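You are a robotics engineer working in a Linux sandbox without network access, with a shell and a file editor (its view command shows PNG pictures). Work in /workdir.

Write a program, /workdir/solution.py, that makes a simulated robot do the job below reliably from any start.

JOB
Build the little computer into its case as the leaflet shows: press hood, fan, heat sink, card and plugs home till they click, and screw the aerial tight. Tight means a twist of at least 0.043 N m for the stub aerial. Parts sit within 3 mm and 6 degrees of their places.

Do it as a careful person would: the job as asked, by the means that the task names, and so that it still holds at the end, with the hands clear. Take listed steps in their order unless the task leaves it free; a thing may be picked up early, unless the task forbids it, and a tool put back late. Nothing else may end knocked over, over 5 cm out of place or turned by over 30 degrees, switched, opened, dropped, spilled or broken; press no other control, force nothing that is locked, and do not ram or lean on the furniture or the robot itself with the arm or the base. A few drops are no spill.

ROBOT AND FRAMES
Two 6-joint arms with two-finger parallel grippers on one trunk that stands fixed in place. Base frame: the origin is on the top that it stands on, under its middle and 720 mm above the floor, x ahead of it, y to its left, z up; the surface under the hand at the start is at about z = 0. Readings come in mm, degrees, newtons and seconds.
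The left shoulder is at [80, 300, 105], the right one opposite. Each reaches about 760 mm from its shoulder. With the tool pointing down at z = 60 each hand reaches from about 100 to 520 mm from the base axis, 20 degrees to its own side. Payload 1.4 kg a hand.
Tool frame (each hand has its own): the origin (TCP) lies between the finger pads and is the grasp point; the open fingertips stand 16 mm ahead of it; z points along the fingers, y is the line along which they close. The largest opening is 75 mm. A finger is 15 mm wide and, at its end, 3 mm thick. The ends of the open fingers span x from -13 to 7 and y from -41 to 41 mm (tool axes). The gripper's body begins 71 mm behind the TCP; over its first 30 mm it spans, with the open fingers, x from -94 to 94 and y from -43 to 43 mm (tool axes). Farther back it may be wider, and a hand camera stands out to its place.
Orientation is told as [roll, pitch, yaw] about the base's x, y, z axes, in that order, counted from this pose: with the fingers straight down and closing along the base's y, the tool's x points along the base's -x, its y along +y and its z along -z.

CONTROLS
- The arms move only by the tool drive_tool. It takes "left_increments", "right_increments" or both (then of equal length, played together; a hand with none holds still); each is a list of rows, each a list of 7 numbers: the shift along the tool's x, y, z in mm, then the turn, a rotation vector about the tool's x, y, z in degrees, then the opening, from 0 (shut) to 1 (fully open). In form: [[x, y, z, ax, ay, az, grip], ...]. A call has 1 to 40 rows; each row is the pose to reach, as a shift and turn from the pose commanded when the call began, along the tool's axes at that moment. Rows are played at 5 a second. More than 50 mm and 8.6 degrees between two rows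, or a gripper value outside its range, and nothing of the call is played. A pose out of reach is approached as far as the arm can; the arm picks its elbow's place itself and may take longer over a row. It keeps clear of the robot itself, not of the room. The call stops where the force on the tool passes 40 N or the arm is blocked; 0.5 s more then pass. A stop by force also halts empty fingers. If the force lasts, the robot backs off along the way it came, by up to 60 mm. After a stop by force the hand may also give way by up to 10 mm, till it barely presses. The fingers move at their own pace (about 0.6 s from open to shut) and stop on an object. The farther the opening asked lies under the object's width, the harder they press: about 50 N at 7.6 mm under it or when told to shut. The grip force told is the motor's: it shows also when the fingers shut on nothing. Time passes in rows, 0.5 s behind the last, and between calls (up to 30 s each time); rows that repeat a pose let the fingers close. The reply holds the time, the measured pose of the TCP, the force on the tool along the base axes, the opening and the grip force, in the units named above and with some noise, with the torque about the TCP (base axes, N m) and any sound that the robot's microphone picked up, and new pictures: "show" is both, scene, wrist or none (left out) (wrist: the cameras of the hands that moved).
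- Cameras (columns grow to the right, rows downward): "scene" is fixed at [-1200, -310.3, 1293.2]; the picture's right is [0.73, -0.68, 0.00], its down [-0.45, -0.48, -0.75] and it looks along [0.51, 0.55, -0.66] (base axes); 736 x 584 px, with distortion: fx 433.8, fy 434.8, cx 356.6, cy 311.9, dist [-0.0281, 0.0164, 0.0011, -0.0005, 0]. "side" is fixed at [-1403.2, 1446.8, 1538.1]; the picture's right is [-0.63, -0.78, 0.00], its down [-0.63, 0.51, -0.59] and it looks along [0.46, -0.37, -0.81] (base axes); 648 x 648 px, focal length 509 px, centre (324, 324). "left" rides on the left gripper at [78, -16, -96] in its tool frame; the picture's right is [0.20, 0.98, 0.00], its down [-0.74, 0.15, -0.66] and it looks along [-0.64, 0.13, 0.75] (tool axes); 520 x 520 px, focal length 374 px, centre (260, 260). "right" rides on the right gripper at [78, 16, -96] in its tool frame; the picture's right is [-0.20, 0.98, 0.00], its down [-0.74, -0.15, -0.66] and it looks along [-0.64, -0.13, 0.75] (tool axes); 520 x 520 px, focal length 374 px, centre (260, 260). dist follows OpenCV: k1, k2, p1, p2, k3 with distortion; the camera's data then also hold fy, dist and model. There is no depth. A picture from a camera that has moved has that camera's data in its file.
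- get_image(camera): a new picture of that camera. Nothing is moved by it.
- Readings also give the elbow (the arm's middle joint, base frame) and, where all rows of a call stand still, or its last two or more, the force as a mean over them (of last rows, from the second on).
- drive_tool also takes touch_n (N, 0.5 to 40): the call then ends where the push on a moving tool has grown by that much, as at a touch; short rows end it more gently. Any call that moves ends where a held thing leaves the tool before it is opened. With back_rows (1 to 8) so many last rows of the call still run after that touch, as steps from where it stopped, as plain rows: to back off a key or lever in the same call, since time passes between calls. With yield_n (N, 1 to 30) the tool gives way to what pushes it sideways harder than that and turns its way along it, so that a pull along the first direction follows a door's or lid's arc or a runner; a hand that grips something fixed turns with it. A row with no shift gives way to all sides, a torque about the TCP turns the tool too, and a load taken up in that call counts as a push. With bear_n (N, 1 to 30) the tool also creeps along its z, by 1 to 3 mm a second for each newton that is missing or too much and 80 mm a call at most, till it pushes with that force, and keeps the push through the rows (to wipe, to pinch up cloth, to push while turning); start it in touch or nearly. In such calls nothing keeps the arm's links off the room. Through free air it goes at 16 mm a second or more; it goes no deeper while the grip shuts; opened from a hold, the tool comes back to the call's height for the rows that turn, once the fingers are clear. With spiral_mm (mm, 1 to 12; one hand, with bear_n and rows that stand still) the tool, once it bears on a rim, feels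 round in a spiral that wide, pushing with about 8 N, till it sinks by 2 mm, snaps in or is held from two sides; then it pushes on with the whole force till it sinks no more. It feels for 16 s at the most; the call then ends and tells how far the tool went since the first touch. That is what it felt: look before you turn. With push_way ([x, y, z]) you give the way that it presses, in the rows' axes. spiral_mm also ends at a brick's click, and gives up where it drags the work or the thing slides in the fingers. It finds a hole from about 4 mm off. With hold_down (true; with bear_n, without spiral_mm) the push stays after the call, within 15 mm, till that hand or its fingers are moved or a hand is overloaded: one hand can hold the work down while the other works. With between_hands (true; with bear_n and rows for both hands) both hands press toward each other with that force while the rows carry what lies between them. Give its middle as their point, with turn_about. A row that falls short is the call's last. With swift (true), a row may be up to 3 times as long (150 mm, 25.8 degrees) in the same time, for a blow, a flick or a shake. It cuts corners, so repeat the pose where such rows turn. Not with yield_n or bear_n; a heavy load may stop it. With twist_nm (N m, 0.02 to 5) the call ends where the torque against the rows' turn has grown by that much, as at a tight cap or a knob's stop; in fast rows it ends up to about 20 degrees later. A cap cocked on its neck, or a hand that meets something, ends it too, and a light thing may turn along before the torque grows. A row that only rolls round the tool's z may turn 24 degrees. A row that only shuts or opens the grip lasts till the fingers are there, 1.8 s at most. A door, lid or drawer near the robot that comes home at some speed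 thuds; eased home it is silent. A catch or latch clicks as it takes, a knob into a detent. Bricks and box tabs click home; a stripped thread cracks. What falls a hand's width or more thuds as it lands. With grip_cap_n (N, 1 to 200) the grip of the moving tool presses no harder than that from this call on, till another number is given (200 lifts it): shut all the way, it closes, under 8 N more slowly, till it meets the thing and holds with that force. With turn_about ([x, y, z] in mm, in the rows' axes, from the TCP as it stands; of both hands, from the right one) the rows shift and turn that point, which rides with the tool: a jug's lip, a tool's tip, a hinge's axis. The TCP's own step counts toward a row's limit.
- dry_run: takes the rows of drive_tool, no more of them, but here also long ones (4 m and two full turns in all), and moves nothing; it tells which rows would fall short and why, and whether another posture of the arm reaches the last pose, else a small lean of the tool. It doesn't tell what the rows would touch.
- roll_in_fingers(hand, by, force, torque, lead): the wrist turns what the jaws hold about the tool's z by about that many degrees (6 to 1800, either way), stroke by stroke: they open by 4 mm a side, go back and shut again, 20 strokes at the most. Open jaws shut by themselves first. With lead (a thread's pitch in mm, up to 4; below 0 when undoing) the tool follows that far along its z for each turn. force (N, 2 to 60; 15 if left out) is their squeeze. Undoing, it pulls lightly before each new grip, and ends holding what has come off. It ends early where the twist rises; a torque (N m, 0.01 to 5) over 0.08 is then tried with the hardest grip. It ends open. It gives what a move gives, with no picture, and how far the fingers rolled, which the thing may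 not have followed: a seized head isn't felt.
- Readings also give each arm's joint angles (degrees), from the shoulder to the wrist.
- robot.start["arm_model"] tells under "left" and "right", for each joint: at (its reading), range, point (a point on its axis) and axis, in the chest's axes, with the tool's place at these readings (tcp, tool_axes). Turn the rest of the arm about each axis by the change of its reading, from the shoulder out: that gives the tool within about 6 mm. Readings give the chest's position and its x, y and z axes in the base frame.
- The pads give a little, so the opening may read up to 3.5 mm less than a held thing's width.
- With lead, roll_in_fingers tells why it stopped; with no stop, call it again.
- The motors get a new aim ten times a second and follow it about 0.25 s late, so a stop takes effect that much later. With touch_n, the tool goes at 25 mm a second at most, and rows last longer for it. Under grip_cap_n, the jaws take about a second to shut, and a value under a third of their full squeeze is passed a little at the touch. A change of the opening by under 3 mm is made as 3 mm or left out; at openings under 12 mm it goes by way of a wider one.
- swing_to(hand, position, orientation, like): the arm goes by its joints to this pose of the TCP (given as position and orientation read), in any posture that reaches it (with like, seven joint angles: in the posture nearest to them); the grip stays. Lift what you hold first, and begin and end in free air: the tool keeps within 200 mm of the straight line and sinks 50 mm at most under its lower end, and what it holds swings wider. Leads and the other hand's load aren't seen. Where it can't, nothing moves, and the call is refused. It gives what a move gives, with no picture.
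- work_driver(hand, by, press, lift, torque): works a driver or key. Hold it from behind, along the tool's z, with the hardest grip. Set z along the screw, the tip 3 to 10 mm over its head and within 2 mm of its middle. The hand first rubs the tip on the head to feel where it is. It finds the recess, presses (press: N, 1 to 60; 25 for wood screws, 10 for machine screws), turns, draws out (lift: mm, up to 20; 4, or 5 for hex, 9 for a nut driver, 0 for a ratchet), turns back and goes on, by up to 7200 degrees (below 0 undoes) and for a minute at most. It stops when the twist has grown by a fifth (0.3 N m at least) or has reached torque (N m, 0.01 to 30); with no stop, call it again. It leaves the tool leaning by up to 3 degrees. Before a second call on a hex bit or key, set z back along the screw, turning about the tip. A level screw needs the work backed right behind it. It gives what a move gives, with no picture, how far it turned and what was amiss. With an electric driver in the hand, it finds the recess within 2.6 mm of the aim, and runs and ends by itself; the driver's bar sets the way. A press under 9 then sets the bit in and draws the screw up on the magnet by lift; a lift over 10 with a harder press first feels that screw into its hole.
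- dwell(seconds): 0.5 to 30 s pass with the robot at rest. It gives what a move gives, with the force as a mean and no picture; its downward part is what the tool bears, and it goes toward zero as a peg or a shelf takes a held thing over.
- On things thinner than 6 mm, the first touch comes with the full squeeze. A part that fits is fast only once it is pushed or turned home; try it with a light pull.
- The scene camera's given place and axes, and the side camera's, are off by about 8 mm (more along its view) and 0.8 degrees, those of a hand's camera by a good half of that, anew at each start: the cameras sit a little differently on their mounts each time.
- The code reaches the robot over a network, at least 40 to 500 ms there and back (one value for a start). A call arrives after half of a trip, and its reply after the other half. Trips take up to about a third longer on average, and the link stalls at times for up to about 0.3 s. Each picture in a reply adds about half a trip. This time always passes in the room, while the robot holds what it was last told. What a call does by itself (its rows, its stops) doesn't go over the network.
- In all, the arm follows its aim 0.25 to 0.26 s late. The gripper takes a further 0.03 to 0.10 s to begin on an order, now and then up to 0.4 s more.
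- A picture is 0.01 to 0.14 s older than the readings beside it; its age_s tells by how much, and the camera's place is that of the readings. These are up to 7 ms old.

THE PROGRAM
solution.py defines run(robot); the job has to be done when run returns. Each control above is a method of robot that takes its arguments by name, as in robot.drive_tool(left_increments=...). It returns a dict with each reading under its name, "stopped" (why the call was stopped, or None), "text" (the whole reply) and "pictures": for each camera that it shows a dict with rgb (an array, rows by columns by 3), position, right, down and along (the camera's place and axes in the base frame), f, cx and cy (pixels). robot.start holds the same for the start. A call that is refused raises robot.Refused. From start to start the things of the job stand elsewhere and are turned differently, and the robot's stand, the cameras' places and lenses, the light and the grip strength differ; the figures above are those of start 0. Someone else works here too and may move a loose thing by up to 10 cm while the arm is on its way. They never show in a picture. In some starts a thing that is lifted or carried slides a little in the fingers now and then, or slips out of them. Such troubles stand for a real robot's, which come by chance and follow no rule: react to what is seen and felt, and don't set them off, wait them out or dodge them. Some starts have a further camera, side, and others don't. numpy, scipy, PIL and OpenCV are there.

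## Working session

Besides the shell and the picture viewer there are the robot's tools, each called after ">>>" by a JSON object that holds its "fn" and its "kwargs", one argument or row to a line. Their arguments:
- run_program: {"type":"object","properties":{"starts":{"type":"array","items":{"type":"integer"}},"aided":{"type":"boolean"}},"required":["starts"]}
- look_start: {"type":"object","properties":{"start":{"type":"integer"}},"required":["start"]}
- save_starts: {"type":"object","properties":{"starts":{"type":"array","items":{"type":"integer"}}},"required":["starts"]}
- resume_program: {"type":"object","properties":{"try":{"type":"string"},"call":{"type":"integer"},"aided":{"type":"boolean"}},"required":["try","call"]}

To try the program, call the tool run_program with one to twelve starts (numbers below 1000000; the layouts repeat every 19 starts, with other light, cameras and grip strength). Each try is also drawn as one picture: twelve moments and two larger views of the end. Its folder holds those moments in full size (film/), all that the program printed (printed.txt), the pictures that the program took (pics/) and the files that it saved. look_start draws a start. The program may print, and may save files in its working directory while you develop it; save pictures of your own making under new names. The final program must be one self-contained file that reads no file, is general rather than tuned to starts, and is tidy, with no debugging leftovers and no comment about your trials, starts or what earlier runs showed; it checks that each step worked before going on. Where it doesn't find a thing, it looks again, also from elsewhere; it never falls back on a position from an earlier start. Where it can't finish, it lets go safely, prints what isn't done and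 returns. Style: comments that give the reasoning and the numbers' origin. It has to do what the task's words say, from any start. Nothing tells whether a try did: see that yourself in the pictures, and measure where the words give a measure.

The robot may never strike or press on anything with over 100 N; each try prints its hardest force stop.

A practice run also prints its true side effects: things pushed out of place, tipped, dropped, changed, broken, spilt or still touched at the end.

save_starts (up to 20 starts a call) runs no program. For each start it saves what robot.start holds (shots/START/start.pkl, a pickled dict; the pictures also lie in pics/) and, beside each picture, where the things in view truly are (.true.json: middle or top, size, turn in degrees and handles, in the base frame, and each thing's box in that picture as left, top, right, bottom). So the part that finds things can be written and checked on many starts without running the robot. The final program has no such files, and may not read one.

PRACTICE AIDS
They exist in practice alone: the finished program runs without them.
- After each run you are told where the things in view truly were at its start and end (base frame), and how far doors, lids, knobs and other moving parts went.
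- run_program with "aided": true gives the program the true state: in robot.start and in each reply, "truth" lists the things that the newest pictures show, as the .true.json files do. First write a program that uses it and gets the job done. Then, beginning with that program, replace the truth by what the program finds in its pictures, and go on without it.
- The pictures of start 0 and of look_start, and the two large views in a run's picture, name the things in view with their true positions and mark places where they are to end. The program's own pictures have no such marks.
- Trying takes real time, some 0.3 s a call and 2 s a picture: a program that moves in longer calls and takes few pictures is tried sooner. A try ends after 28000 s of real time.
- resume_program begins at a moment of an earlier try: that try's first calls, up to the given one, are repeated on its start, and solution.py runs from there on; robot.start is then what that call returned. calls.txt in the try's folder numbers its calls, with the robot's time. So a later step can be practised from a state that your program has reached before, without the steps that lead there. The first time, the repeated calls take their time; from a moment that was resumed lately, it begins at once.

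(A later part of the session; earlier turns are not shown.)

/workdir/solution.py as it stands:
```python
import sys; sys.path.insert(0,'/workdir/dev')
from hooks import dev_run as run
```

```bash
cd /workdir; cat src/p7_job.py
```

```text
# ---------------------------------------------------------------------------------------------
# The job.

class Job(Planner):
    # Where to aim in turn, in the tool's x and y, if a part that looks lined up does not go in.
    # Its place in the fingers is least sure along x, toward the camera.
    ASIDES = ((0, 0), (0, 0), (1, 0), (-1, 0), (0, 0.9), (0, -0.9), (1.9, 0), (-1.9, 0), (1, 1), (-1, -1), (1, -1), (-1, 1))

    def __init__(self, robot):
        super().__init__(robot)
        self.origin = None  # a plan that puts the held part back
        self.taken = None   # how the part sat in the fingers when its way in was planned
        self.tight = False

    def top_of(self, name):
        return carry(self.belief.where(name), PARTS[name].shape.sparse)[:, 2].max()

    def seat_of(self, plan):
        return self.belief.where(plan.host) @ plan.seat

    def over(self, side, goal, rise, slant=False, **options):
        self.park(OTHER[side])
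        self.travel(side, self.above(side, goal, rise, slant), show="wrist", **options)

    def behold(self, side, name):
        """Measures a part and what it stands on; one of the two must be seen."""
        names = self.hosts(name) + [name]
        if not any(self.look(side, *names)):
            raise self.lose(name)

    # --- Taking a part.

    def straddle(self, part, hold):
        """Brings the open fingers down on both sides of the part."""
        side, arm, belief = hold.side, self.arms[hold.side], self.belief
        # The fingers line up just over the part's top, where a landing's swing touches nothing.
        rise, slant, hindered = self.clearing(part, hold), self.is_loose(part), 0
        self.over(side, belief.where(part.name) @ hold.grasp, rise, slant, grip=(hold.width + self.SPARE) / WIDEST)
        for i in range(10):
            self.behold(side, part.name)
            hover = self.reach(side, raised(belief.where(part.name) @ hold.grasp, rise, slant), lean=25, margin=5)
            error = diff(belief.tool_at(side, hover), belief.where(side))
            print("  hover", error.round(2), arm.surprise.round(2))  #D
            if norm(error[:2]) > 1.8 + 0.2 * i or abs(error[2]) > 3 + 0.2 * i or norm(error[3:]) > 1.8 + 0.2 * i:
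                self.land(side, hover, slant, show="wrist")
                continue
            for j in range(3):
                self.glide(side, belief.where(part.name) @ hold.grasp, show="wrist")
                self.behold(side, part.name)
                error = diff(belief.where(part.name) @ hold.grasp, belief.where(side))
                print("  down", error.round(2), arm.surprise.round(2), arm.reply[side + "_ft_force"])  #D
                if norm(error[:2]) < 2.6 + 0.4 * j + 0.1 * i and abs(error[2]) < 2.5 + 0.6 * j and norm(error[3:]) < 4:
                    return
                if norm(error[:3]) > (5 if j else 8) or abs(error[1]) > 5:  # the hand stands on something
                    hindered += 1
                    break
            self.withdraw(side, part.name)
            if hindered > 1:
                break
        raise Trouble(f"the fingers do not get round the {part.name}")

    def check_grip(self, side):
        """The pads give, so the opening reads up to 3.5 mm less than the part's width."""
        opening = self.arms[side].opening
        if not self.hold.width - 4.2 < opening < self.hold.width + 2:
            raise Trouble(f"the fingers stand {opening} mm apart, for a part of {self.hold.width}")

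    def pick(self, part, hold):
        side, arm, belief = hold.side, self.arms[hold.side], self.belief
        self.hold = hold
        self.straddle(part, hold)
        self.origin = Plan(0, hold, belief.parent[part.name], belief.local[part.name])
        arm.drive([arm.aim] * 2, grip=0, grip_cap_n=200, show="wrist")
        self.check_grip(side)
        belief.attach(part.name, side)
        self.held[side] = part.name
        self.stir(part.name, self.CLOSING)
        self.look(side, part.name)
        self.glide(side, raised(belief.where(side), 25, self.origin.host == "table"), show="wrist")
        self.check_grip(side)
        self.look(side, part.name)
        print("  lifted", arm.opening, diff(inv(hold.grasp), belief.local[part.name]).round(2), arm.surprise.round(2))  #D

    def stir(self, name, spread):
        self.belief.loosen(name, self.in_fingers(name, spread))
        self.stirred.add(name)

    # --- Putting it in.

    def offset(self, part, plan):
        """Looks how far the part is from its seat, in the seat's axes; also tells whether both were seen."""
        side, around = plan.hold.side, [self.root(plan.host)]
        around += [name for name in ("board", "hood") if name in self.seated and around[0] == "base"]
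        if self.held[side]:
            self.check_grip(side)
        *place, load = self.look(side, *around, part.name)
        if False in place and True not in place:
            raise self.lose(around[0])
        if self.held[side] and norm(diff(self.taken, self.belief.local[part.name])[3:]) > 8:
            raise Slid(f"the {part.name} has turned in the fingers")
        error = diff(self.seat_of(plan), self.belief.where(part.name))
        print("  offset", part.name, error.round(2), place, load, self.arms[side].surprise.round(2), self.arms[side].reply[side + "_ft_force"], self.arms[side].reply["time_s"])  #D
        return error, any(place) and load is not False

    def line_up(self, part, plan, aside):
        """Brings the held part to hang where the shoulder alone will swing it onto its place, and
        returns its height. Each landing scatters by about 0.6 mm, so it is repeated until one is good."""
        side, arm, belief = plan.hold.side, self.arms[plan.hold.side], self.belief
        hover, low, unseen = part.lead + self.HOVER, False, 0
        for i in range(16):
            (error, seen), local = self.offset(part, plan), belief.local[part.name]
            goal = flat(*belief.where(side)[:2, :2] @ aside) @ self.seat_of(plan) @ flat(z=part.lead)
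            passing = flat(*belief.where(plan.host)[:2, :2] @ part.inward) @ goal
            miss = diff(goal, belief.tool_at(side, arm.swing(arm.joints, local[:3, 3], error[2] - part.lead)) @ local)
            if part.turns == ROUND:
                miss[5] = 0
            print("  miss", miss.round(2))  #D
            if seen and norm(miss[:2]) < part.play + 0.04 * i and abs(error[2] - hover) < 3 and norm(miss[3:]) < 1.2 + 0.08 * i:
                return error[2]
            unseen += not seen
            if unseen > 3:
                raise Trouble(f"the {part.name} and its place are not both in view")
            # The first landing at a new place may be 5 mm off, so it keeps clear of everything;
            # a part that has come to rest on something, or is not seen, goes back up there.
            if low:
                ready = error[2] < hover + 3.5 and arm.push() < 6
            else:
                ready = error[2] < part.clear + 6 and norm(diff(passing, belief.where(part.name))[:2]) < 2.5 + 0.15 * i
            if seen and ready:
                joints = arm.swing(self.reach(side, (goal if low else passing) @ inv(local), 3, 3), local[:3, 3], -self.HOVER)
            else:
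                joints = self.reach(side, flat(z=part.clear - part.lead) @ passing @ inv(local), 8, 4)
            low = seen and ready
            self.land(side, joints, show="wrist")
        raise Trouble(f"the {part.name} does not come to hang over its place")

    def touched(self, plan):
        """A touch may shift the base or the holder on the table."""
        if plan.host != "table":
            self.belief.loosen(self.root(plan.host), (0.3, 0.3, 0.02, 0.02, 0.02, 0.2))

    def dip(self, plan, drop):
        """Lowers the held part by the shoulder alone: several joints would not keep in step. Where
        it meets something, each mm that is left over presses with about 0.7 N."""
        side, arm = plan.hold.side, self.arms[plan.hold.side]
        rows = [arm.swing(arm.aimed(), self.foot(side), d) for d in np.linspace(0, drop, int(drop / 3) + 2)[1:]]
        self.bear(side, rows + rows[-1:] * 2, show="wrist")
        self.touched(plan)

    def lower(self, plan, height):
        """Sinks the held part to this height over its seat at 20 mm a second, and lets it bear with about 4 N."""
        side, arm = plan.hold.side, self.arms[plan.hold.side]
        local = self.belief.local[self.held[side]]
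        rows = self.line_to(side, flat(z=height - 1) @ self.seat_of(plan) @ inv(local), 4)
        self.bear(side, rows + [rows[-1] + arm.load(rows[-1], local[:3, 3], 3)] * 3, show="wrist")
        self.touched(plan)

    def press(self, plan):
        """Presses the held part straight down, harder and harder, until something clicks.
        Push fits need up to 24 N; the gears' give costs a tenth of what is asked."""
        side, arm = plan.hold.side, self.arms[plan.hold.side]
        clicks, start = arm.clicks, arm.joints
        for low, high in ((4, 20), (20, 27), (27, 34)):
            loads = [arm.load(start, self.foot(side), force) for force in (*np.linspace(low, high, 5)[1:], high, high)]
            self.bear(side, [start + load + arm.LAG * np.clip(load, -1, 1) for load in loads])
            print("  press", high, arm.reply[side + "_ft_force"], (arm.joints - start).round(1))  #D
            if arm.clicks > clicks or arm.reply["stopped"]:
                break
        self.touched(plan)
        self.stir(self.held[side], self.PRESSED)

    def relax(self, side):
        """Takes the push off, or the hand would plunge when it lets go."""
        for _ in range(3):
            self.bear(side, [self.arms[side].joints] * 2, show="wrist")
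            print("  relaxed", self.arms[side].reply[side + "_ft_force"])  #D
            if self.arms[side].push() < 6:
                break

    def insert(self, part, plan):
        """Puts the held part on its pins, socket or stud, and presses it till it clicks."""
        side, arm, belief = plan.hold.side, self.arms[plan.hold.side], self.belief
        snaps, rest = (part.clicks, part.rest) if plan.host == part.host else (False, 0)
        self.taken = belief.local[part.name]
        self.over(side, self.seat_of(plan) @ inv(self.taken), part.clear)
        clicks = arm.clicks
        for aside in np.array(self.ASIDES):
            height = self.line_up(part, plan, aside)
            self.dip(plan, height - part.lead + 6)
            error, _ = self.offset(part, plan)
            print("  DIPPED", part.name, aside, error.round(1))  #D
            if error[2] < part.caught and norm(error[:2]) < 2.5:
                if part.lead > 6 and error[2] > rest + 1.5:
                    self.lower(plan, rest)
                if snaps and arm.clicks == clicks:
                    self.press(plan)
                self.relax(side)
                if snaps and arm.clicks > clicks:
                    return
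                error, _ = self.offset(part, plan)
                if not snaps and error[2] < rest + 2:
                    return
            print("RETRY", part.name)  #D
            self.glide(side, flat(z=part.clear - error[2]) @ belief.where(side), show="wrist")
        raise Trouble(f"the {part.name} does not go in")

    # --- Letting go.

    def withdraw(self, side, name):
        """Draws the open fingers up clear of the part."""
        tool = self.belief.where(side)
        self.glide(side, raised(tool, self.top_of(name) + 15 - carry(tool, TIPS)[2], self.is_loose(PARTS[name])), show="wrist")

    def release(self, side, host):
        arm, belief, name = self.arms[side], self.belief, self.held[side]
        belief.attach(name, host)
        belief.loosen(name, self.play_of(name) / 4)
        self.held[side] = None
        arm.drive([arm.aim] * 2, grip=(self.hold.width + 7) / WIDEST)
        self.withdraw(side, name)

    def settle(self, part, plan):
        """Lets go of a part that is home. One that has clicked is fast; the others must be seen to stay."""
        side, home = plan.hold.side, plan.seat @ flat(z=part.rest)
        self.seated.append(part.name)
        self.release(side, part.host)
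        seen = self.look(side, *self.hosts(part.name), part.name)[-1]
        error = diff(home, self.belief.local[part.name])
        print("  settled", part.name, seen, error.round(1))  #D
        if not part.clicks and (seen is False or norm(error[:3]) > 3 or norm(error[3:5 if part.turns == ROUND else 6]) > 6):
            self.seated.remove(part.name)
            raise Trouble(f"the {part.name} has not stayed in its place")
        self.belief.put(part.name, part.host, home, (0.3, 0.3, 0.2, 0.3, 0.3, 0.4))

    def stand(self, part, plan):
        """Brings the held part down on the table."""
        side, belief = plan.hold.side, self.belief
        self.over(side, self.seat_of(plan) @ inv(belief.local[part.name]), 25)
        for height in (25, 14):
            self.check_grip(side)
            self.look(side, part.name)
            self.land(side, self.reach(side, flat(z=height) @ self.seat_of(plan) @ inv(belief.local[part.name])), show="wrist")
        # With nothing else in view the table's height is in doubt by some mm, so the part is felt down.
        for depth in (2, 6, 10):
            self.lower(plan, -depth)
            print("  set down", depth, diff(self.seat_of(plan), belief.where(part.name)).round(1), self.arms[side].push())  #D
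            if diff(self.seat_of(plan), belief.where(part.name))[2] > -depth:
                break
        self.relax(side)

    def set_down(self, part, plan):
        """Leaves the held part on the table, or back in the holder."""
        (self.stand if plan.host == "table" else self.insert)(part, plan)
        self.release(plan.hold.side, plan.host)
        if plan.host == "table":
            self.stand_on_table(part.name, self.belief.where(part.name), 5)

    # --- The aerial.

    def round_aerial(self, side, yaw):
        return Hold(side, flat(0, 0, PARTS["aerial"].holds[0][2] + 2, yaw) @ DOWN @ pose(-TIPS), 10.8)

    def stroke_room(self):
        """The hand, and the yaws from and to which it can best turn round the aerial: up to 160 degrees."""
        at, options = self.belief.where("aerial"), []
        for side in self.arms:
            eases = [self.ease(PARTS["aerial"], self.round_aerial(side, yaw), at, 0, self.SPARE, self.EASY) for yaw in range(0, 360, 20)] * 2
            for first, count in itertools.product(range(18), range(2, 9)):
                least = min(eases[first:first + count + 1])
                if least > -np.inf:
                    options.append((count + least / 4, side, 20 * (first + count), 20 * first))
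        if not options:
            raise Trouble("no hand can turn round the aerial")
        return max(options)[1:]

    def stroke(self, side, grasps, squeeze):
        """One stroke clockwise with a light push, and back with open fingers. Returns the twist at
        its end; with no squeeze, that is the wrist's own friction."""
        arm, belief = self.arms[side], self.belief
        poses = [belief.where("aerial") @ grasp for grasp in grasps]
        if squeeze:
            arm.drive([arm.aim] * 2, grip=0, grip_cap_n=squeeze)
            self.check_grip(side)
        self.bear(side, [row + arm.load(row, TIPS, 3 * bool(squeeze)) for row in self.rows_through(side, poses[1:])])
        twist = arm.reply[side + "_wrist_torque"][2]
        print("  stroke", squeeze, twist, arm.opening, arm.reply[side + "_ft_force"])  #D
        self.bear(side, [arm.joints])
        arm.drive([arm.aim] * 2, grip=(self.hold.width + 11) / WIDEST)
        rows = self.rows_through(side, poses[-2::-1])
        self.play(side, rows[:1], rows[1:] + rows[-1:] * 3, show="wrist")
        belief.loosen("aerial", (0.1, 0.1, 0.4, 0.3, 0.3, 0))
        self.look(side, "base", "hood", "aerial")
        print("  back", diff(poses[0], belief.where(side)).round(1), arm.surprise.round(2), belief.local["aerial"][:3, 3].round(1))  #D
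        return twist

    def screw(self):
        """Turns the aerial down stroke by stroke; its thread has three turns. The fingers limit the
        twist: squeezing with about 24 N they slip on it at some 0.12 N m, far under what strips it."""
        side, start, end = self.stroke_room()
        grasps = [self.round_aerial(side, yaw).grasp for yaw in np.linspace(start, end, int(np.ceil((start - end) / 7)) + 1)]
        self.hold = self.round_aerial(side, start)
        self.straddle(PARTS["aerial"], self.hold)
        friction, twists = self.stroke(side, grasps, 0), []
        for turned in range(0, 7 * 360, start - end):
            twists.append(self.stroke(side, grasps, 20 if turned < 5 * 360 else 40) - friction)
            # The reading scatters by 0.015 N m: two strokes must show well over the 0.043 that is asked.
            if len(twists) > 1 and min(twists[-2:]) > 0.075:
                self.tight = True
                break
        self.withdraw(side, "aerial")
        print("SCREWED", turned, friction, np.round(twists, 2))  #D
        if not self.tight:
            raise Trouble("the aerial does not get tight")

    # --- From the first look to the last.

    def begin(self):
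        for side in self.arms:
            self.see_fingers(side, self.picture(side))
        for side in self.arms:
            self.play(side, [self.PARKED])
        self.survey()
        self.robot.mark(self, "surveyed")  #D

    def advance(self, part):
        """Brings one part from wherever it is into its place."""
        for name in self.wanted():
            if not self.merits[name] and name in ("base", "holder" if part.name in IN_HOLDER else part.name):
                raise Missing(f"the {name} is nowhere to be seen")
        for _ in range(3):
            if part.name in self.seated:
                break
            plan = self.choose(part)
            print("PLAN", part.name, plan.hold.side, plan.hold.width, plan.hold.lean, plan.host, round(plan.merit, 1))  #D
            if part.name not in self.held.values():
                self.pick(part, plan.hold)
                self.robot.mark(self, part.name[:4] + "_picked")  #D
            if plan.host == "table":
                self.set_down(part, plan)
            else:
                self.insert(part, plan)
                self.settle(part, plan)
                self.robot.mark(self, part.name[:4] + "_done")  #D
        if part.name not in self.seated:
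            raise Trouble(f"the {part.name} finds no place to be taken from")
        if part.name == "aerial":
            self.screw()

    def recover(self, keep):
        """Gets the hands out of trouble: up into free air, and empty unless they keep their load."""
        for side, arm in self.arms.items():
            name = self.held[side]
            arm.steady()
            if name:
                arm.drive([arm.aim] * 3)  # fingers that have lost their part take a moment to shut
                if arm.opening < self.hold.width - 4.2:
                    self.dropped(side)
            elif self.hold and self.hold.side == side and arm.grip < 0.01 < arm.opening - 1:
                arm.drive([arm.aim] * 2, grip=(self.hold.width + self.SPARE) / WIDEST)
            tool = self.belief.where(side)
            if tool[2, 3] < 135:
                self.play(side, self.leg(side, arm.joints, 140))
            if self.held[side] and not keep:
                self.set_down(PARTS[name], self.origin)

    def dropped(self, side):
        name, self.held[side] = self.held[side], None
        self.stand_on_table(name, self.belief.where(name), 60)
        self.merits[name] = 0.0
        self.robot.mark(self, "dropped")  #D

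    def install(self, part):
        self.hold, self.failed, trouble = None, [], None
        for _ in range(10):
            try:
                if trouble:
                    self.recover(keep=isinstance(trouble, (Missing, Slid)))
                    if isinstance(trouble, Missing) or not all(self.merits.values()):
                        self.survey()
                return self.advance(part)
            except Trouble as new:
                print(f"Trouble with the {part.name}: {new}.")
                trouble = new
                if self.hold and not isinstance(new, (Missing, Slid)):
                    self.failed.append(self.hold)
        raise Trouble(f"the {part.name} has failed ten times")

    def finish(self):
        """Leaves the hands empty and clear, as far as that can be done safely."""
        for action in (lambda: self.recover(keep=False), lambda: self.park("left"), lambda: self.park("right")):
            try:
                action()
            except Trouble as trouble:
                print(f"While clearing the hands: {trouble}.")


def run(robot):
    job = Job(robot)
    parts = [part for part in PARTS.values() if part.host]
    try:
        job.begin()
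        for part in parts:
            job.install(part)
    except Trouble as trouble:
        print(f"Giving up: {trouble}.")
    job.finish()
    undone = [f"the {part.name} is not in its place" for part in parts if part.name not in job.seated]
    undone += [] if job.tight else ["the aerial is not tight"]
    print("Not done: " + "; ".join(undone) + "." if undone else "Done: all parts are in, and the aerial is tight.")
```

```bash
cd /workdir; cat dev/build.py; cat src/p2_vision.py
```

```text
"""python build.py [dev|final]"""
import glob,sys
src=''.join(open(f).read() for f in sorted(glob.glob('/workdir/src/p*.py')))
open('/workdir/dev/main.py','w').write(src)
mode=sys.argv[1] if len(sys.argv)>1 else ''
if mode=='final':
    open('/workdir/solution.py','w').write(''.join(l for l in src.splitlines(True) if not l.rstrip().endswith('#D')))
if mode=='dev':
    open('/workdir/solution.py','w').write("import sys; sys.path.insert(0,'/workdir/dev')\nfrom hooks import dev_run as run\n")


# ---------------------------------------------------------------------------------------------
# Pictures: fitting a shape's edges to those that a picture shows.

class Lens:
    def __init__(self, picture):
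        self.focal, self.size = picture["f"], np.array(picture["rgb"].shape[1::-1])
        self.centre = np.array([picture["cx"], picture["cy"]]) - 0.5

    def project(self, points):
        return self.focal * points[..., :2] / points[..., 2:] + self.centre

    def inside(self, points, margin=3):
        pixels = self.project(points)
        return (points[..., 2] > 20) & ((pixels > margin) & (pixels < self.size - 1 - margin)).all(-1)

    @staticmethod
    def sample(image, pixels, how=cv2.INTER_LINEAR):
        pixels = pixels.astype(np.float32)
        return cv2.remap(image, pixels[..., 0], pixels[..., 1], how, borderMode=cv2.BORDER_REPLICATE)


class Picture(Lens):
    FAINT = 0.06  # the contrast, as a part of the brightness for each pixel, of an edge that counts half

    def __init__(self, picture):
        super().__init__(picture)
        self.rgb = picture["rgb"]  #D
        self.image = cv2.GaussianBlur(picture["rgb"].astype(np.float32) / 255, (0, 0), 0.6)
        self.gx, self.gy = (cv2.Scharr(self.image, cv2.CV_32F, *way) / 32 for way in ((1, 0), (0, 1)))
        self.light = self.image.mean(2) + 0.08
        self.maps, self.colours = None, {}

    def tint(self):
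        """The logarithms of red to green, of blue to green and of brightness, less the table's,
        which takes out the camera's colour cast. The table is the commonest colour near its tan."""
        logs = np.log(self.image + 0.03)
        tint = np.dstack([logs[..., 0] - logs[..., 1], logs[..., 2] - logs[..., 1], logs.mean(2)])
        some, table = tint[::4, ::4].reshape(-1, 3), np.array([0.16, -0.26, 0])
        for width in (0.12, 0.08, 0.05, 0.05):
            table = np.average(some, 0, np.exp(-0.5 * (norm((some - table)[:, :2]) / width) ** 2) + 1e-12)
        return tint - table.astype(np.float32)

    def likeness(self, colour):
        """How like the colour each pixel is, or one within two pixels of it (0 to 1)."""
        if colour not in self.colours:
            mean, spread = np.array(colour, np.float32)
            self.colours[colour] = cv2.dilate(np.exp(-0.5 * (((self.tint - mean) / spread) ** 2).sum(2)), np.ones((4, 4)))
        return self.colours[colour]

    def bare(self):
        """Where the picture shows nothing but table: roughly its colour, in light or shade, and no
        edge. The leaflets' paper is like that too, but only in patches under 60 pixels wide."""
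        plain = np.hypot(norm(self.gx), norm(self.gy)) < self.FAINT * self.light
        tan = norm((cv2.blur(self.tint, (3, 3))[..., :2] - (0.04, -0.04)) / (0.16, 0.17)) < 1
        mask = cv2.morphologyEx(np.uint8(plain & tan), cv2.MORPH_OPEN, np.ones((7, 7)))
        patches = cv2.connectedComponents(mask)[1]
        return np.uint8(np.isin(patches, patches[cv2.distanceTransform(np.pad(mask, 1), cv2.DIST_L2, 3)[1:-1, 1:-1] > 30]))

    def visible(self, shape, at, others):
        """The edge samples in view, for a shape at this pose to the camera and the others round it."""
        eye = inv(at)[:3, 3]
        to_eye = unit(eye - shape.points)
        a, b = (to_eye * shape.face).sum(1), (to_eye * shape.other_face).sum(1)
        k = np.flatnonzero(np.where(shape.sharp, np.maximum(a, b) > 0.06, a * b < 0) & (shape.weight > 0))
        k = k[self.inside(carry(at, shape.points[k]))]
        k = k[~shape.hides(eye, shape.points[k])]
        for other, other_at, grow in others:
            back = inv(other_at)
            k = k[~other.hides(back[:3, 3], carry(back @ at, shape.points[k]), grow)]
        return k

    def lines(self, shape, at, k):
        """For these samples: place to the camera, pixel, normal in the picture, and weight in pixels."""
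        points = carry(at, shape.points[k])
        pixels = self.project(points)
        along = 10 * (self.project(points + 0.1 * shape.way[k] @ at[:3, :3].T) - pixels)
        return points, pixels, unit(along)[:, ::-1] * (-1, 1), norm(along) * shape.length[k] * shape.weight[k]

    def shown(self, shape, at, others):
        """The length of the edges in view, in pixels."""
        return self.lines(shape, at, self.visible(shape, at, others))[3].sum()

    def match(self, pixels, normals, spread):
        """How far along each normal the likeliest edge lies, and how sure it is (0 to 1)."""
        reach = np.ceil(2.2 * spread + 1)
        offsets = np.arange(-reach, reach + 0.01, 0.5)
        at = pixels[:, None] + offsets[:, None] * normals[:, None]
        gx, gy = (self.sample(g, at, cv2.INTER_CUBIC) for g in (self.gx, self.gy))
        nx, ny = normals.T[..., None, None]
        across, along = norm(gx * nx + gy * ny), norm(gy * nx - gx * ny)[:, 1:-1]
        a, b, c = across[:, :-2], across[:, 1:-1], across[:, 2:]
        peaks = offsets[1:-1] + 0.25 * np.clip((a - c) / np.minimum(a - 2 * b + c, -1e-9), -1, 1)
        contrast = np.maximum(b - 1.2 * along, 0) / self.sample(self.light, at)[:, 1:-1]
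        sure = ((b >= a) & (b > c)) * contrast ** 2 / (contrast ** 2 + self.FAINT ** 2)
        merit = sure * (1 + 1.5 * np.minimum(contrast, 0.5)) * np.exp(-0.5 * (peaks / spread) ** 2)
        best = np.arange(len(merit)), merit.argmax(1)
        return peaks[best], sure[best]

    def slopes(self, points, normals, at):
        """How each sample moves along its normal, in pixels, for a small motion of the shape."""
        g = np.c_[normals, -(normals * points[:, :2]).sum(1) / points[:, 2]] * (self.focal / points[:, 2:])
        return np.c_[g @ at[:3, :3], np.radians(np.cross(points - at[:3, 3], g) @ at[:3, :3])]

    def fit(self, shape, at, prior, cov, others, spreads=(3, 2, 1.4, 1, 1, 0.8)):
        """Pulls the shape onto the picture's edges, within ever narrower bands (pixels)."""
        stiffness = np.linalg.inv(cov)
        for i, spread in enumerate(spreads):
            if i % 3 == 0:
                k = self.visible(shape, at, others)
            if len(k) < 20:
                return NO_FIT
            points, pixels, normals, weight = self.lines(shape, at, k)
            miss, sure = self.match(pixels, normals, spread)
            slopes, pull, d = self.slopes(points, normals, at), stiffness @ diff(at, prior), np.zeros(6)
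            for _ in range(3):
                # Blur ties neighbouring pixels together: three of them count as one measurement.
                w = sure * weight / 3 / ((spread / 2) ** 2 + (miss - slopes @ d) ** 2)
                info = slopes.T @ (slopes * w[:, None])
                d = np.linalg.solve(info + stiffness, slopes.T @ (w * miss) + pull)
            at = at @ step(d)
        miss = miss - slopes @ d
        score = np.average(sure * np.exp(-0.5 * (miss / 0.7) ** 2), weights=weight)
        return Fit(at, float(score), float(weight.sum()), info, slopes.T @ (w * miss))

    def edge_maps(self):
        """For each of 12 directions, how much nearer an edge of it lies than is usual thereabouts."""
        if self.maps is None:
            xx, xy, yy = ((a * b).sum(2) for a, b in ((self.gx, self.gx), (self.gx, self.gy), (self.gy, self.gy)))
            power = np.hypot(xx - yy, 2 * xy)
            sure = power / (power + (1.3 * self.FAINT * self.light) ** 2)
            heading = np.arctan2(2 * xy, xx - yy)
            self.maps = []
            for angle in np.arange(12) * np.pi / 6:
                m = sure * np.maximum(3 * np.cos(heading - np.float32(angle)) - 2, 0)
                m = cv2.GaussianBlur(cv2.dilate(m, np.ones((2, 2))), (0, 0), 1.0)
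                self.maps.append(m - 0.7 * cv2.blur(m, (15, 15)))
        return self.maps

    def slide(self, shape, at, cov, k, reach, samples=150):
        """The best match of the edge samples k within reach pixels, and the likeliest pose that gives it."""
        k = k[self.inside(carry(at, shape.points[k]))]
        if len(k) < 20:
            return 0.0, at
        points, pixels, normals, weight = self.lines(shape, at, k)
        picks = np.searchsorted(np.cumsum(weight), (np.arange(samples) + 0.5) / samples * weight.sum())
        ways = np.round(np.arctan2(normals[picks, 1], normals[picks, 0]) * 12 / np.pi).astype(int) % 12
        maps, votes = self.edge_maps(), np.zeros((2 * reach + 1, 2 * reach + 1), np.float32)
        for (u, v), way in zip(np.round(pixels[picks] + 0.5).astype(int), ways):
            top, left = max(reach - v, 0), max(reach - u, 0)
            patch = maps[way][v - reach + top:v + reach + 1, u - reach + left:u + reach + 1]
            votes[top:top + patch.shape[0], left:left + patch.shape[1]] += patch
        shift = np.array(np.unravel_index(votes.argmax(), votes.shape))[::-1] - reach
        middle = carry(inv(at), points[picks].mean(0))
        goal = self.project(carry(at, middle)) + shift
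        for _ in range(3):
            point = carry(at, middle)
            slopes = self.slopes(np.array([point, point]), np.eye(2), at)
            at = at @ step(cov @ slopes.T @ np.linalg.solve(slopes @ cov @ slopes.T, goal - self.project(point)))
        return float(votes.max()) / samples, at

    def search(self, shape, at, cov, others, keep=3):
        """Fits a shape that may be further off than fit reaches: up to 2.5 deviations of cov."""
        points = carry(at, shape.sparse)
        points = points[self.inside(points)]
        if len(points) < 5:
            return NO_FIT
        root = np.linalg.cholesky(cov)
        moves = np.stack([self.slopes(points, np.tile(way, (len(points), 1)), at) @ root for way in np.eye(2)], 1)
        reach = int(np.clip(3 * np.linalg.norm(moves.mean(0), 2), 4, 70))
        # Sliding covers any shift in the picture. What is left over (mostly turn and size) is
        # tried in steps of 2.5 pixels or more, along the two ways in which it is largest.
        _, sizes, ways = np.linalg.svd((moves - moves.mean(0)).reshape(-1, 6) / np.sqrt(len(points)), False)
        counts = np.minimum(np.floor(sizes[:2] + 0.2), (5, 2))
        strides = 2.5 / np.maximum(counts + 0.5, 1)
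        k = self.visible(shape, at, others)
        slid = [self.slide(shape, at @ step(root @ ((mix * strides) @ ways[:2])), cov, k, reach)
                for mix in itertools.product(*(np.arange(-n, n + 1) for n in counts))]
        slid.sort(key=lambda found: -found[0])
        widest = max(3.0, 2.5 * sizes[2], *(strides * sizes[:2]))
        spreads = np.geomspace(widest, 0.8, 4 + round(3 * np.log(widest)))
        return max((self.fit(shape, start, at, cov, others, spreads) for _, start in slid[:keep]), key=lambda fit: fit.score)


@dataclass
class Fit:
    at: np.ndarray    # the shape's pose to the camera
    score: float      # the part of its visible edges that the picture bears out
    pixels: float     # the length of these edges
    info: np.ndarray  # what the picture alone tells of the pose (inverse covariance) ...
    pull: np.ndarray  # ... and where it would move it (times info)


NO_FIT = Fit(np.eye(4), 0.0, 0.0, np.zeros((6, 6)), np.zeros(6))
```

```bash
cd /workdir; cat src/p3_arm.py
```

```text
# ---------------------------------------------------------------------------------------------
# An arm as its motors read it.

class Arm:
    JOINTS = [0, 1, 3, 4, 5, 6]  # the third of the seven that are listed does not move
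    # Friction stops each joint this far short of its aim. The amount repeats well, so a joint
    # that always arrives from the same side, aimed that much beyond, lands within 0.1 degrees.
    LAG = np.array([0.38, 0.95, 0.75, 0.58, 0.75, 0.6])
    # The sides to arrive from: those of a hand that sinks; the first and fifth cancel sideways.
    ARRIVE = np.array([1, 1, 1, -1, 1, 1])
    RUN_UP = np.array([0.7, 1.1, 1.1, 1.1, 1.0, 0.9])  # longer than a joint's jerk as it breaks loose
    JERK = 0.3  # a joint that breaks loose jumps about this far: smaller moves are left out
    STIFFNESS = np.array([1.4, 1.4, 1.4, 0.175, 0.175, 0.175])  # N m a degree, from lag and force readings

    def __init__(self, robot, side):
        self.robot, self.side = robot, side
        model, chest = robot.start["arm_model"][side], robot.start["chest position"]
        self.zero = np.array(model["at"])[self.JOINTS]
        self.points = np.array(model["point"])[self.JOINTS] + chest
        self.axes = unit(np.array(model["axis"])[self.JOINTS])
        self.limits = np.array(model["range"], float)[self.JOINTS].T
        # Leaning back further or folding tighter, the arm would meet its own stand; at 12 degrees
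        # the elbow is straight, and near that small moves of the tool need large ones of the joints.
        self.limits[0, 1], self.limits[:, 2], self.limits[1, 3] = -55, (22, 158), 86.5
        self.tool_at_zero = frame(np.transpose(model["tool_axes"]), np.add(model["tcp"], chest))
        self.clicks = 0
        self.read(robot.start)
        self.aim, self.doubt, self.grip = self.tool, 1.0, min(self.opening / WIDEST, 1)
        self.surprise = np.zeros(6)  #D

    def chain(self, joints):
        """The tool's pose, and a point and the axis of each joint."""
        m, points, axes = np.eye(4), [], []
        for point, axis, angle in zip(self.points, self.axes, joints - self.zero):
            points.append(carry(m, point))
            axes.append(m[:3, :3] @ axis)
            link = pose(turn=axis * angle)
            link[:3, 3] = point - link[:3, :3] @ point
            m = m @ link
        return m @ self.tool_at_zero, np.array(points), np.array(axes)

    def forward(self, joints):
        return self.chain(joints)[0]

    def guess(self, goal):
        """Joint angles that point the arm at a pose, with the elbow up."""
        reach = goal[:2, 3] - self.points[0, :2]
        bearing, yaw = np.degrees(np.arctan2([reach[1], -goal[0, 1]], [reach[0], goal[1, 1]]))
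        return np.array([bearing, 0, 0, 0, 0, wrap(bearing - yaw)]) * self.axes[0, 2] + (0, 20, 90, 70, 90, 0)

    def solve(self, goal, seed=None, margin=None):
        """Joint angles for a pose, or None. With a margin they keep so far inside their
        limits, and the tool leans as much as that needs."""
        joints, weights = np.array(self.guess(goal) if seed is None else seed, float), np.array([1, 1, 1, 0.5, 0.5, 0.5])
        for _ in range(25):
            tool, points, axes = self.chain(joints)
            error = weights * (np.kron(np.eye(2), tool[:3, :3]) @ diff(tool, goal))
            slopes = weights[:, None] * np.c_[np.radians(np.cross(axes, tool[:3, 3] - points)), axes].T
            held, allowed = np.zeros(6), np.zeros(6)
            for _ in range(1 if margin is None else 3):
                move = np.linalg.solve(slopes.T @ slopes + np.diag(0.002 + held), slopes.T @ error + held * allowed)
                move *= 25 / max(np.abs(move).max(), 25)
                if margin is not None:
                    clipped = np.clip(joints + move, self.limits[0] + margin, self.limits[1] - margin) - joints
                    over = np.abs(clipped - move) > 1e-6
                    held[over], allowed[over] = 1e4, clipped[over]
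            joints += move
            if np.abs(move).max() < 0.01:
                return joints if norm(error[:3]) < (0.1 if margin is None else 5) else None
        return None

    def slack(self, joints):
        """How far the joints stay from their limits, their lag allowed for."""
        return -np.inf if joints is None else (np.minimum(joints - self.limits[0], self.limits[1] - joints) - self.LAG).min()

    def read(self, reply):
        self.reply = reply
        self.clicks += any(line.startswith("heard") and ("snap" in line or "click" in line) for line in reply["text"].splitlines())
        roll, pitch, yaw = reply[self.side + "_orientation"]
        turned = flat(yaw=yaw) @ pose(turn=(0, pitch, 0)) @ pose(turn=(roll, 0, 0))
        self.tool = pose(reply[self.side + "_position"]) @ turned @ DOWN
        listed = np.array(reply[self.side + "_joint angles"])[self.JOINTS]
        solved = self.solve(self.tool, listed)  # the pose is told more finely than the angles
        self.joints = listed if solved is None else solved
        self.opening = reply[self.side + "_opening"]

    def push(self):
        """The upward force on the tool; friction alone shows as up to 4 N."""
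        return self.reply[self.side + "_ft_force"][2]

    def aimed(self):
        joints = self.solve(self.aim, self.joints)
        return self.joints if joints is None else joints

    def rows(self, poses):
        rows = [np.zeros(6)]
        for goal in poses:
            row = diff(self.aim, goal)
            # Beyond half a turn, the rotation vector must go on growing and not flip round.
            row[3:] = min(row[3:], row[3:] - 360 * unit(row[3:]), key=lambda turn: norm(turn - rows[-1][3:]))
            rows.append(row)
        return {self.side + "_increments": [row.tolist() + [self.grip] for row in rows[1:]]}

    def passes(self, poses):
        """Asks the arm whether it could play these poses, clear of its stops and of the robot itself."""
        some = poses[::-int(np.ceil(len(poses) / 40))][::-1]
        try:
            return "fall short" not in self.robot.dry_run(**self.rows(some))["text"]
        except self.robot.Refused:
            return False

    def drive(self, poses, grip=None, **options):
        """Plays the poses as rows; tells whether all were played. Rows count from the pose last
        commanded, which is not told, so it is kept in aim, and guessed anew after any stop."""
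        if any(goal is not self.aim for goal in poses) and not self.passes(poses):
            print("   DRY", self.robot.dry)  #D
            raise Trouble(f"the {self.side} arm would fall short")
        self.grip = self.grip if grip is None else float(np.clip(grip, 0, 1))
        show = options.pop("show", "none")
        for first in range(0, len(poses), 40):
            part = poses[first:first + 40]
            options["show"] = show if first + 40 >= len(poses) else "none"
            try:
                self.read(self.robot.drive_tool(**self.rows(part), **options))
            except self.robot.Refused as refusal:
                raise Trouble(f"a move was refused: {refusal}") from refusal
            self.aim = part[-1]
            if self.reply["stopped"] or "out of reach" in self.reply["text"]:
                self.aim, self.doubt = self.tool, 1.0
                return False
        return True

    def steady(self):
        """Makes the aim certain again: a swing sets it, even one to where the tool already is."""
        place = {key: self.reply[f"{self.side}_{key}"] for key in ("position", "orientation")}
        try:
            tool = self.tool
            self.read(self.robot.swing_to(hand=self.side, like=self.reply[self.side + "_joint angles"], **place))
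            self.aim, self.doubt = tool, 0.1
        except self.robot.Refused:
            self.doubt = 1.0

    def between(self, start, end, stride, turn):
        count = 1
        while True:
            way = np.linspace(start, end, count + 1)
            tools = [self.forward(joints) for joints in way]
            steps = np.array([diff(a, b) for a, b in zip(tools, tools[1:])])
            excess = max(norm(steps[:, :3]).max() / stride, norm(steps[:, 3:]).max() / turn)
            if excess <= 1:
                return list(way[1:])
            count = max(count + 1, int(count * excess))

    def through(self, stops, stride=45, turn=8.2):
        """Joint angles from the first stop through the others, that move the tool by at most
        stride mm and turn degrees each (a row may have 50 and 8.6)."""
        return [joints for start, end in zip(stops, stops[1:]) for joints in self.between(start, end, stride, turn)]

    def follow(self, way, exact=False, **options):
        """Plays joint angles through free air. Where the joints end, less the lag that their
        last motion leaves, shows what was really commanded. That is averaged into aim: each
        ending scatters by 0.15 degrees, and the lag changes by 0.3 over 30 degrees of travel."""
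        expected = self.joints
        for joints in way:
            expected = np.clip(expected, joints - self.LAG, joints + self.LAG)
        doubt = self.doubt + min(norm(way[-1] - self.joints) / 100, 0.4) ** 2 + 0.003
        if not self.drive([self.forward(joints) for joints in way], **options):
            return False
        gain = 0 if self.push() > 6 else doubt / (doubt + (0.15 if exact else 0.5) ** 2)
        self.surprise = self.joints - expected  #D
        self.aim, self.doubt = self.forward(way[-1] + gain * (self.joints - expected)), doubt * (1 - gain)
        return True

    def leading(self, way):
        """Rows for a way that starts where the joints are. Each joint is aimed ahead by its lag from
        the first row on, so that all of them start together."""
        moves = np.diff(way, axis=0)
        ahead = self.LAG * np.clip(3 * moves / (np.abs(moves).mean(0) + 1e-9), -1, 1)
        return np.where(np.abs(moves).sum(0) > self.JERK, way[1:] + ahead, way[0])

    def rates(self, joints, point):
        """How a point of the tool moves with each joint, in mm a degree."""
        tool, points, axes = self.chain(joints)
        return np.radians(np.cross(axes, carry(tool, point) - points))

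    def load(self, joints, point, force):
        """How far beyond these angles to aim, for the joints' springs to press straight down with
        this force at a point of the tool. (An aim that only lies deeper would tilt the soft wrist.)"""
        return -force * np.degrees(self.rates(joints, point)[:, 2]) / 1000 / self.STIFFNESS

    def swing(self, joints, point, drop):
        """The joint angles after the shoulder alone has lowered a point of the tool by drop."""
        return joints - np.eye(6)[1] * drop / self.rates(joints, point)[1, 2]

    def landing(self, joints, point):
        """The rows that bring every joint to its angle from the usual side. Some run-ups are
        lengthened, so that the given point of the tool comes straight down."""
        sideways = (self.ARRIVE[:, None] * self.rates(joints, point))[:, :2].T
        longer = nnls(np.r_[sideways, np.diag([0.5, 9, 9, 0.3, 0.3, 9])], np.r_[-sideways @ self.RUN_UP, np.zeros(6)])[0]
        run_up = self.ARRIVE * (self.RUN_UP + longer)
        rows = [-run_up - self.ARRIVE * self.LAG] * 2 + [self.ARRIVE * self.LAG - left * run_up for left in (0.85, 0.4, 0, 0)]
        return list(np.clip(joints + rows, self.limits[0] + 2, self.limits[1] - 2))


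# ---------------------------------------------------------------------------------------------
# What is known: a tree of frames with one covariance over all of them (an error-state Kalman
# filter). A part hangs from the table, a hand or another part; a camera from its hand.

class Belief:
    # What a joint's gear gives under the hand's weight, in degrees for each mm of its lever.
    SAG = np.array([0, 0.0009, 0.0009, 0.006, 0.006, 0])
    BIAS = np.array([1.2, 1.2, 1.2, 1.5, 1.5, 2.5])  # the readings' lasting errors
    STRAY = np.array([0.12, 0.12, 0.12, 0.2, 0.2, 0.2])  # and those that change with the posture

    def __init__(self, arms):
        self.arms, self.slots, self.cov = arms, {}, np.zeros((0, 0))
        self.parent, self.local, self.errors, self.posture = {}, {}, {}, {}
        for side, arm in arms.items():
            self.put(side + " foot", "table", pose(arm.points[0]), (4, 4, 2, 0.5, 0.5, 0.5))
            camera = arm.robot.start["pictures"][side]
            mount = inv(arm.tool) @ frame(np.c_[camera["right"], camera["down"], camera["along"]], camera["position"])
            self.put(side + " eye", side, mount, (2.5, 2.5, 5.5, 0.35, 0.35, 0.35))
            for kind, spread in (("bias", self.BIAS), ("stray", self.STRAY)):
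                self.renew((side, kind), spread)
                self.errors[side, kind] = np.zeros(6)
            self.posture[side] = arm.joints

    def renew(self, key, spread):
        if key not in self.slots:
            self.slots[key] = slice(len(self.cov), len(self.cov) + 6)
            self.cov = np.pad(self.cov, (0, 6))
        self.cov[self.slots[key]] = self.cov[:, self.slots[key]] = 0
        self.loosen(key, spread)

    def loosen(self, key, spread):
        """Adds doubt: six standard deviations, or a covariance."""
        self.cov[self.slots[key], self.slots[key]] += np.diag(np.square(spread)) if np.ndim(spread) == 1 else spread

    def put(self, name, parent, local, spread):
        self.parent[name], self.local[name] = parent, local
        self.renew(name, spread)

    def attach(self, name, parent):
        """Hangs a frame from another parent, where it is."""
        local, slopes = self.relative(parent, name)
        change = np.eye(len(self.cov))
        change[self.slots[name]] = slopes
        self.parent[name], self.local[name], self.cov = parent, local, change @ self.cov @ change.T

    def offsets(self, side, joints):
        tool, points, axes = self.arms[side].chain(joints)
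        levers = (np.cross(carry(tool, np.array([-35, 0, -100])) - points, (0, 0, -1)) * axes).sum(1)
        return self.errors[side, "bias"] + self.errors[side, "stray"] + self.SAG * levers

    def stand(self, side):
        return self.local[side + " foot"] @ pose(-self.arms[side].points[0])

    def tool_at(self, side, joints):
        """Where the tool truly is when the joints read so."""
        return self.stand(side) @ self.arms[side].forward(joints + self.offsets(side, joints))

    def joints_for(self, side, goal, seed=None, margin=None):
        """What the joints must read for the tool to be truly at the goal, or None."""
        arm, goal = self.arms[side], inv(self.stand(side)) @ goal
        joints = arm.solve(goal, seed)
        if margin is None:
            return None if joints is None else joints - self.offsets(side, joints - self.offsets(side, joints))
        near = seed if joints is None else joints
        return arm.solve(goal @ inv(arm.forward(near + self.offsets(side, near))) @ arm.forward(near), seed, margin)

    def where(self, name):
        if name == "table":
            return np.eye(4)
        if name in self.arms:
            return self.tool_at(name, self.arms[name].joints)
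        return self.where(self.parent[name]) @ self.local[name]

    def slopes(self, name):
        """How the frame moves, in the table's axes, with each number of the state."""
        if name == "table":
            return np.zeros((6, len(self.cov)))
        if name in self.arms:
            out, (_, points, axes) = self.slopes(name + " foot"), self.arms[name].chain(self.arms[name].joints)
            out[:, self.slots[name, "bias"]] = out[:, self.slots[name, "stray"]] = np.c_[np.radians(np.cross(points, axes)), axes].T
        else:
            out = self.slopes(self.parent[name])
            out[:, self.slots[name]] = adjoint(self.where(name))
        return out

    def relative(self, a, b):
        """The pose of b in a, and how it moves with the state."""
        at = self.where(b)
        return inv(self.where(a)) @ at, adjoint(inv(at)) @ (self.slopes(b) - self.slopes(a))

    def moved(self, side):
        """The passing errors fade over some 40 degrees of motion, and new ones come."""
        joints, key = self.arms[side].joints, (side, "stray")
        kept = np.exp(-norm(joints - self.posture[side]) / 40 - 0.02)
        self.errors[key] *= kept
        self.cov[self.slots[key]] *= kept
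        self.cov[:, self.slots[key]] *= kept
        self.loosen(key, self.STRAY * np.sqrt(1 - kept ** 2))
        self.posture[side] = joints

    def learn(self, eye, name, fit, floor):
        """Takes in a fit. No fit is better than the shape's sizes are: floor is its least covariance."""
        at, slopes = self.relative(eye, name)
        soften = np.linalg.inv(np.eye(6) + fit.info @ floor)
        info, evidence = soften @ fit.info, soften @ (fit.info @ diff(at, fit.at) + fit.pull)
        gain = self.cov @ slopes.T @ np.linalg.inv(np.eye(6) + info @ slopes @ self.cov @ slopes.T)
        change = gain @ evidence
        self.cov -= gain @ info @ slopes @ self.cov
        self.cov = (self.cov + self.cov.T) / 2
        for key, slot in self.slots.items():
            if key in self.local:
                self.local[key] = self.local[key] @ step(change[slot])
            else:
                self.errors[key] += change[slot]
        for side, arm in self.arms.items():
            # The wrist's pitch cannot be aimed over 86.5 degrees, and may stick where it truly is at 88.
            arm.limits[1, 3] = min(86.5, 88 - self.errors[side, "bias"][3])
```

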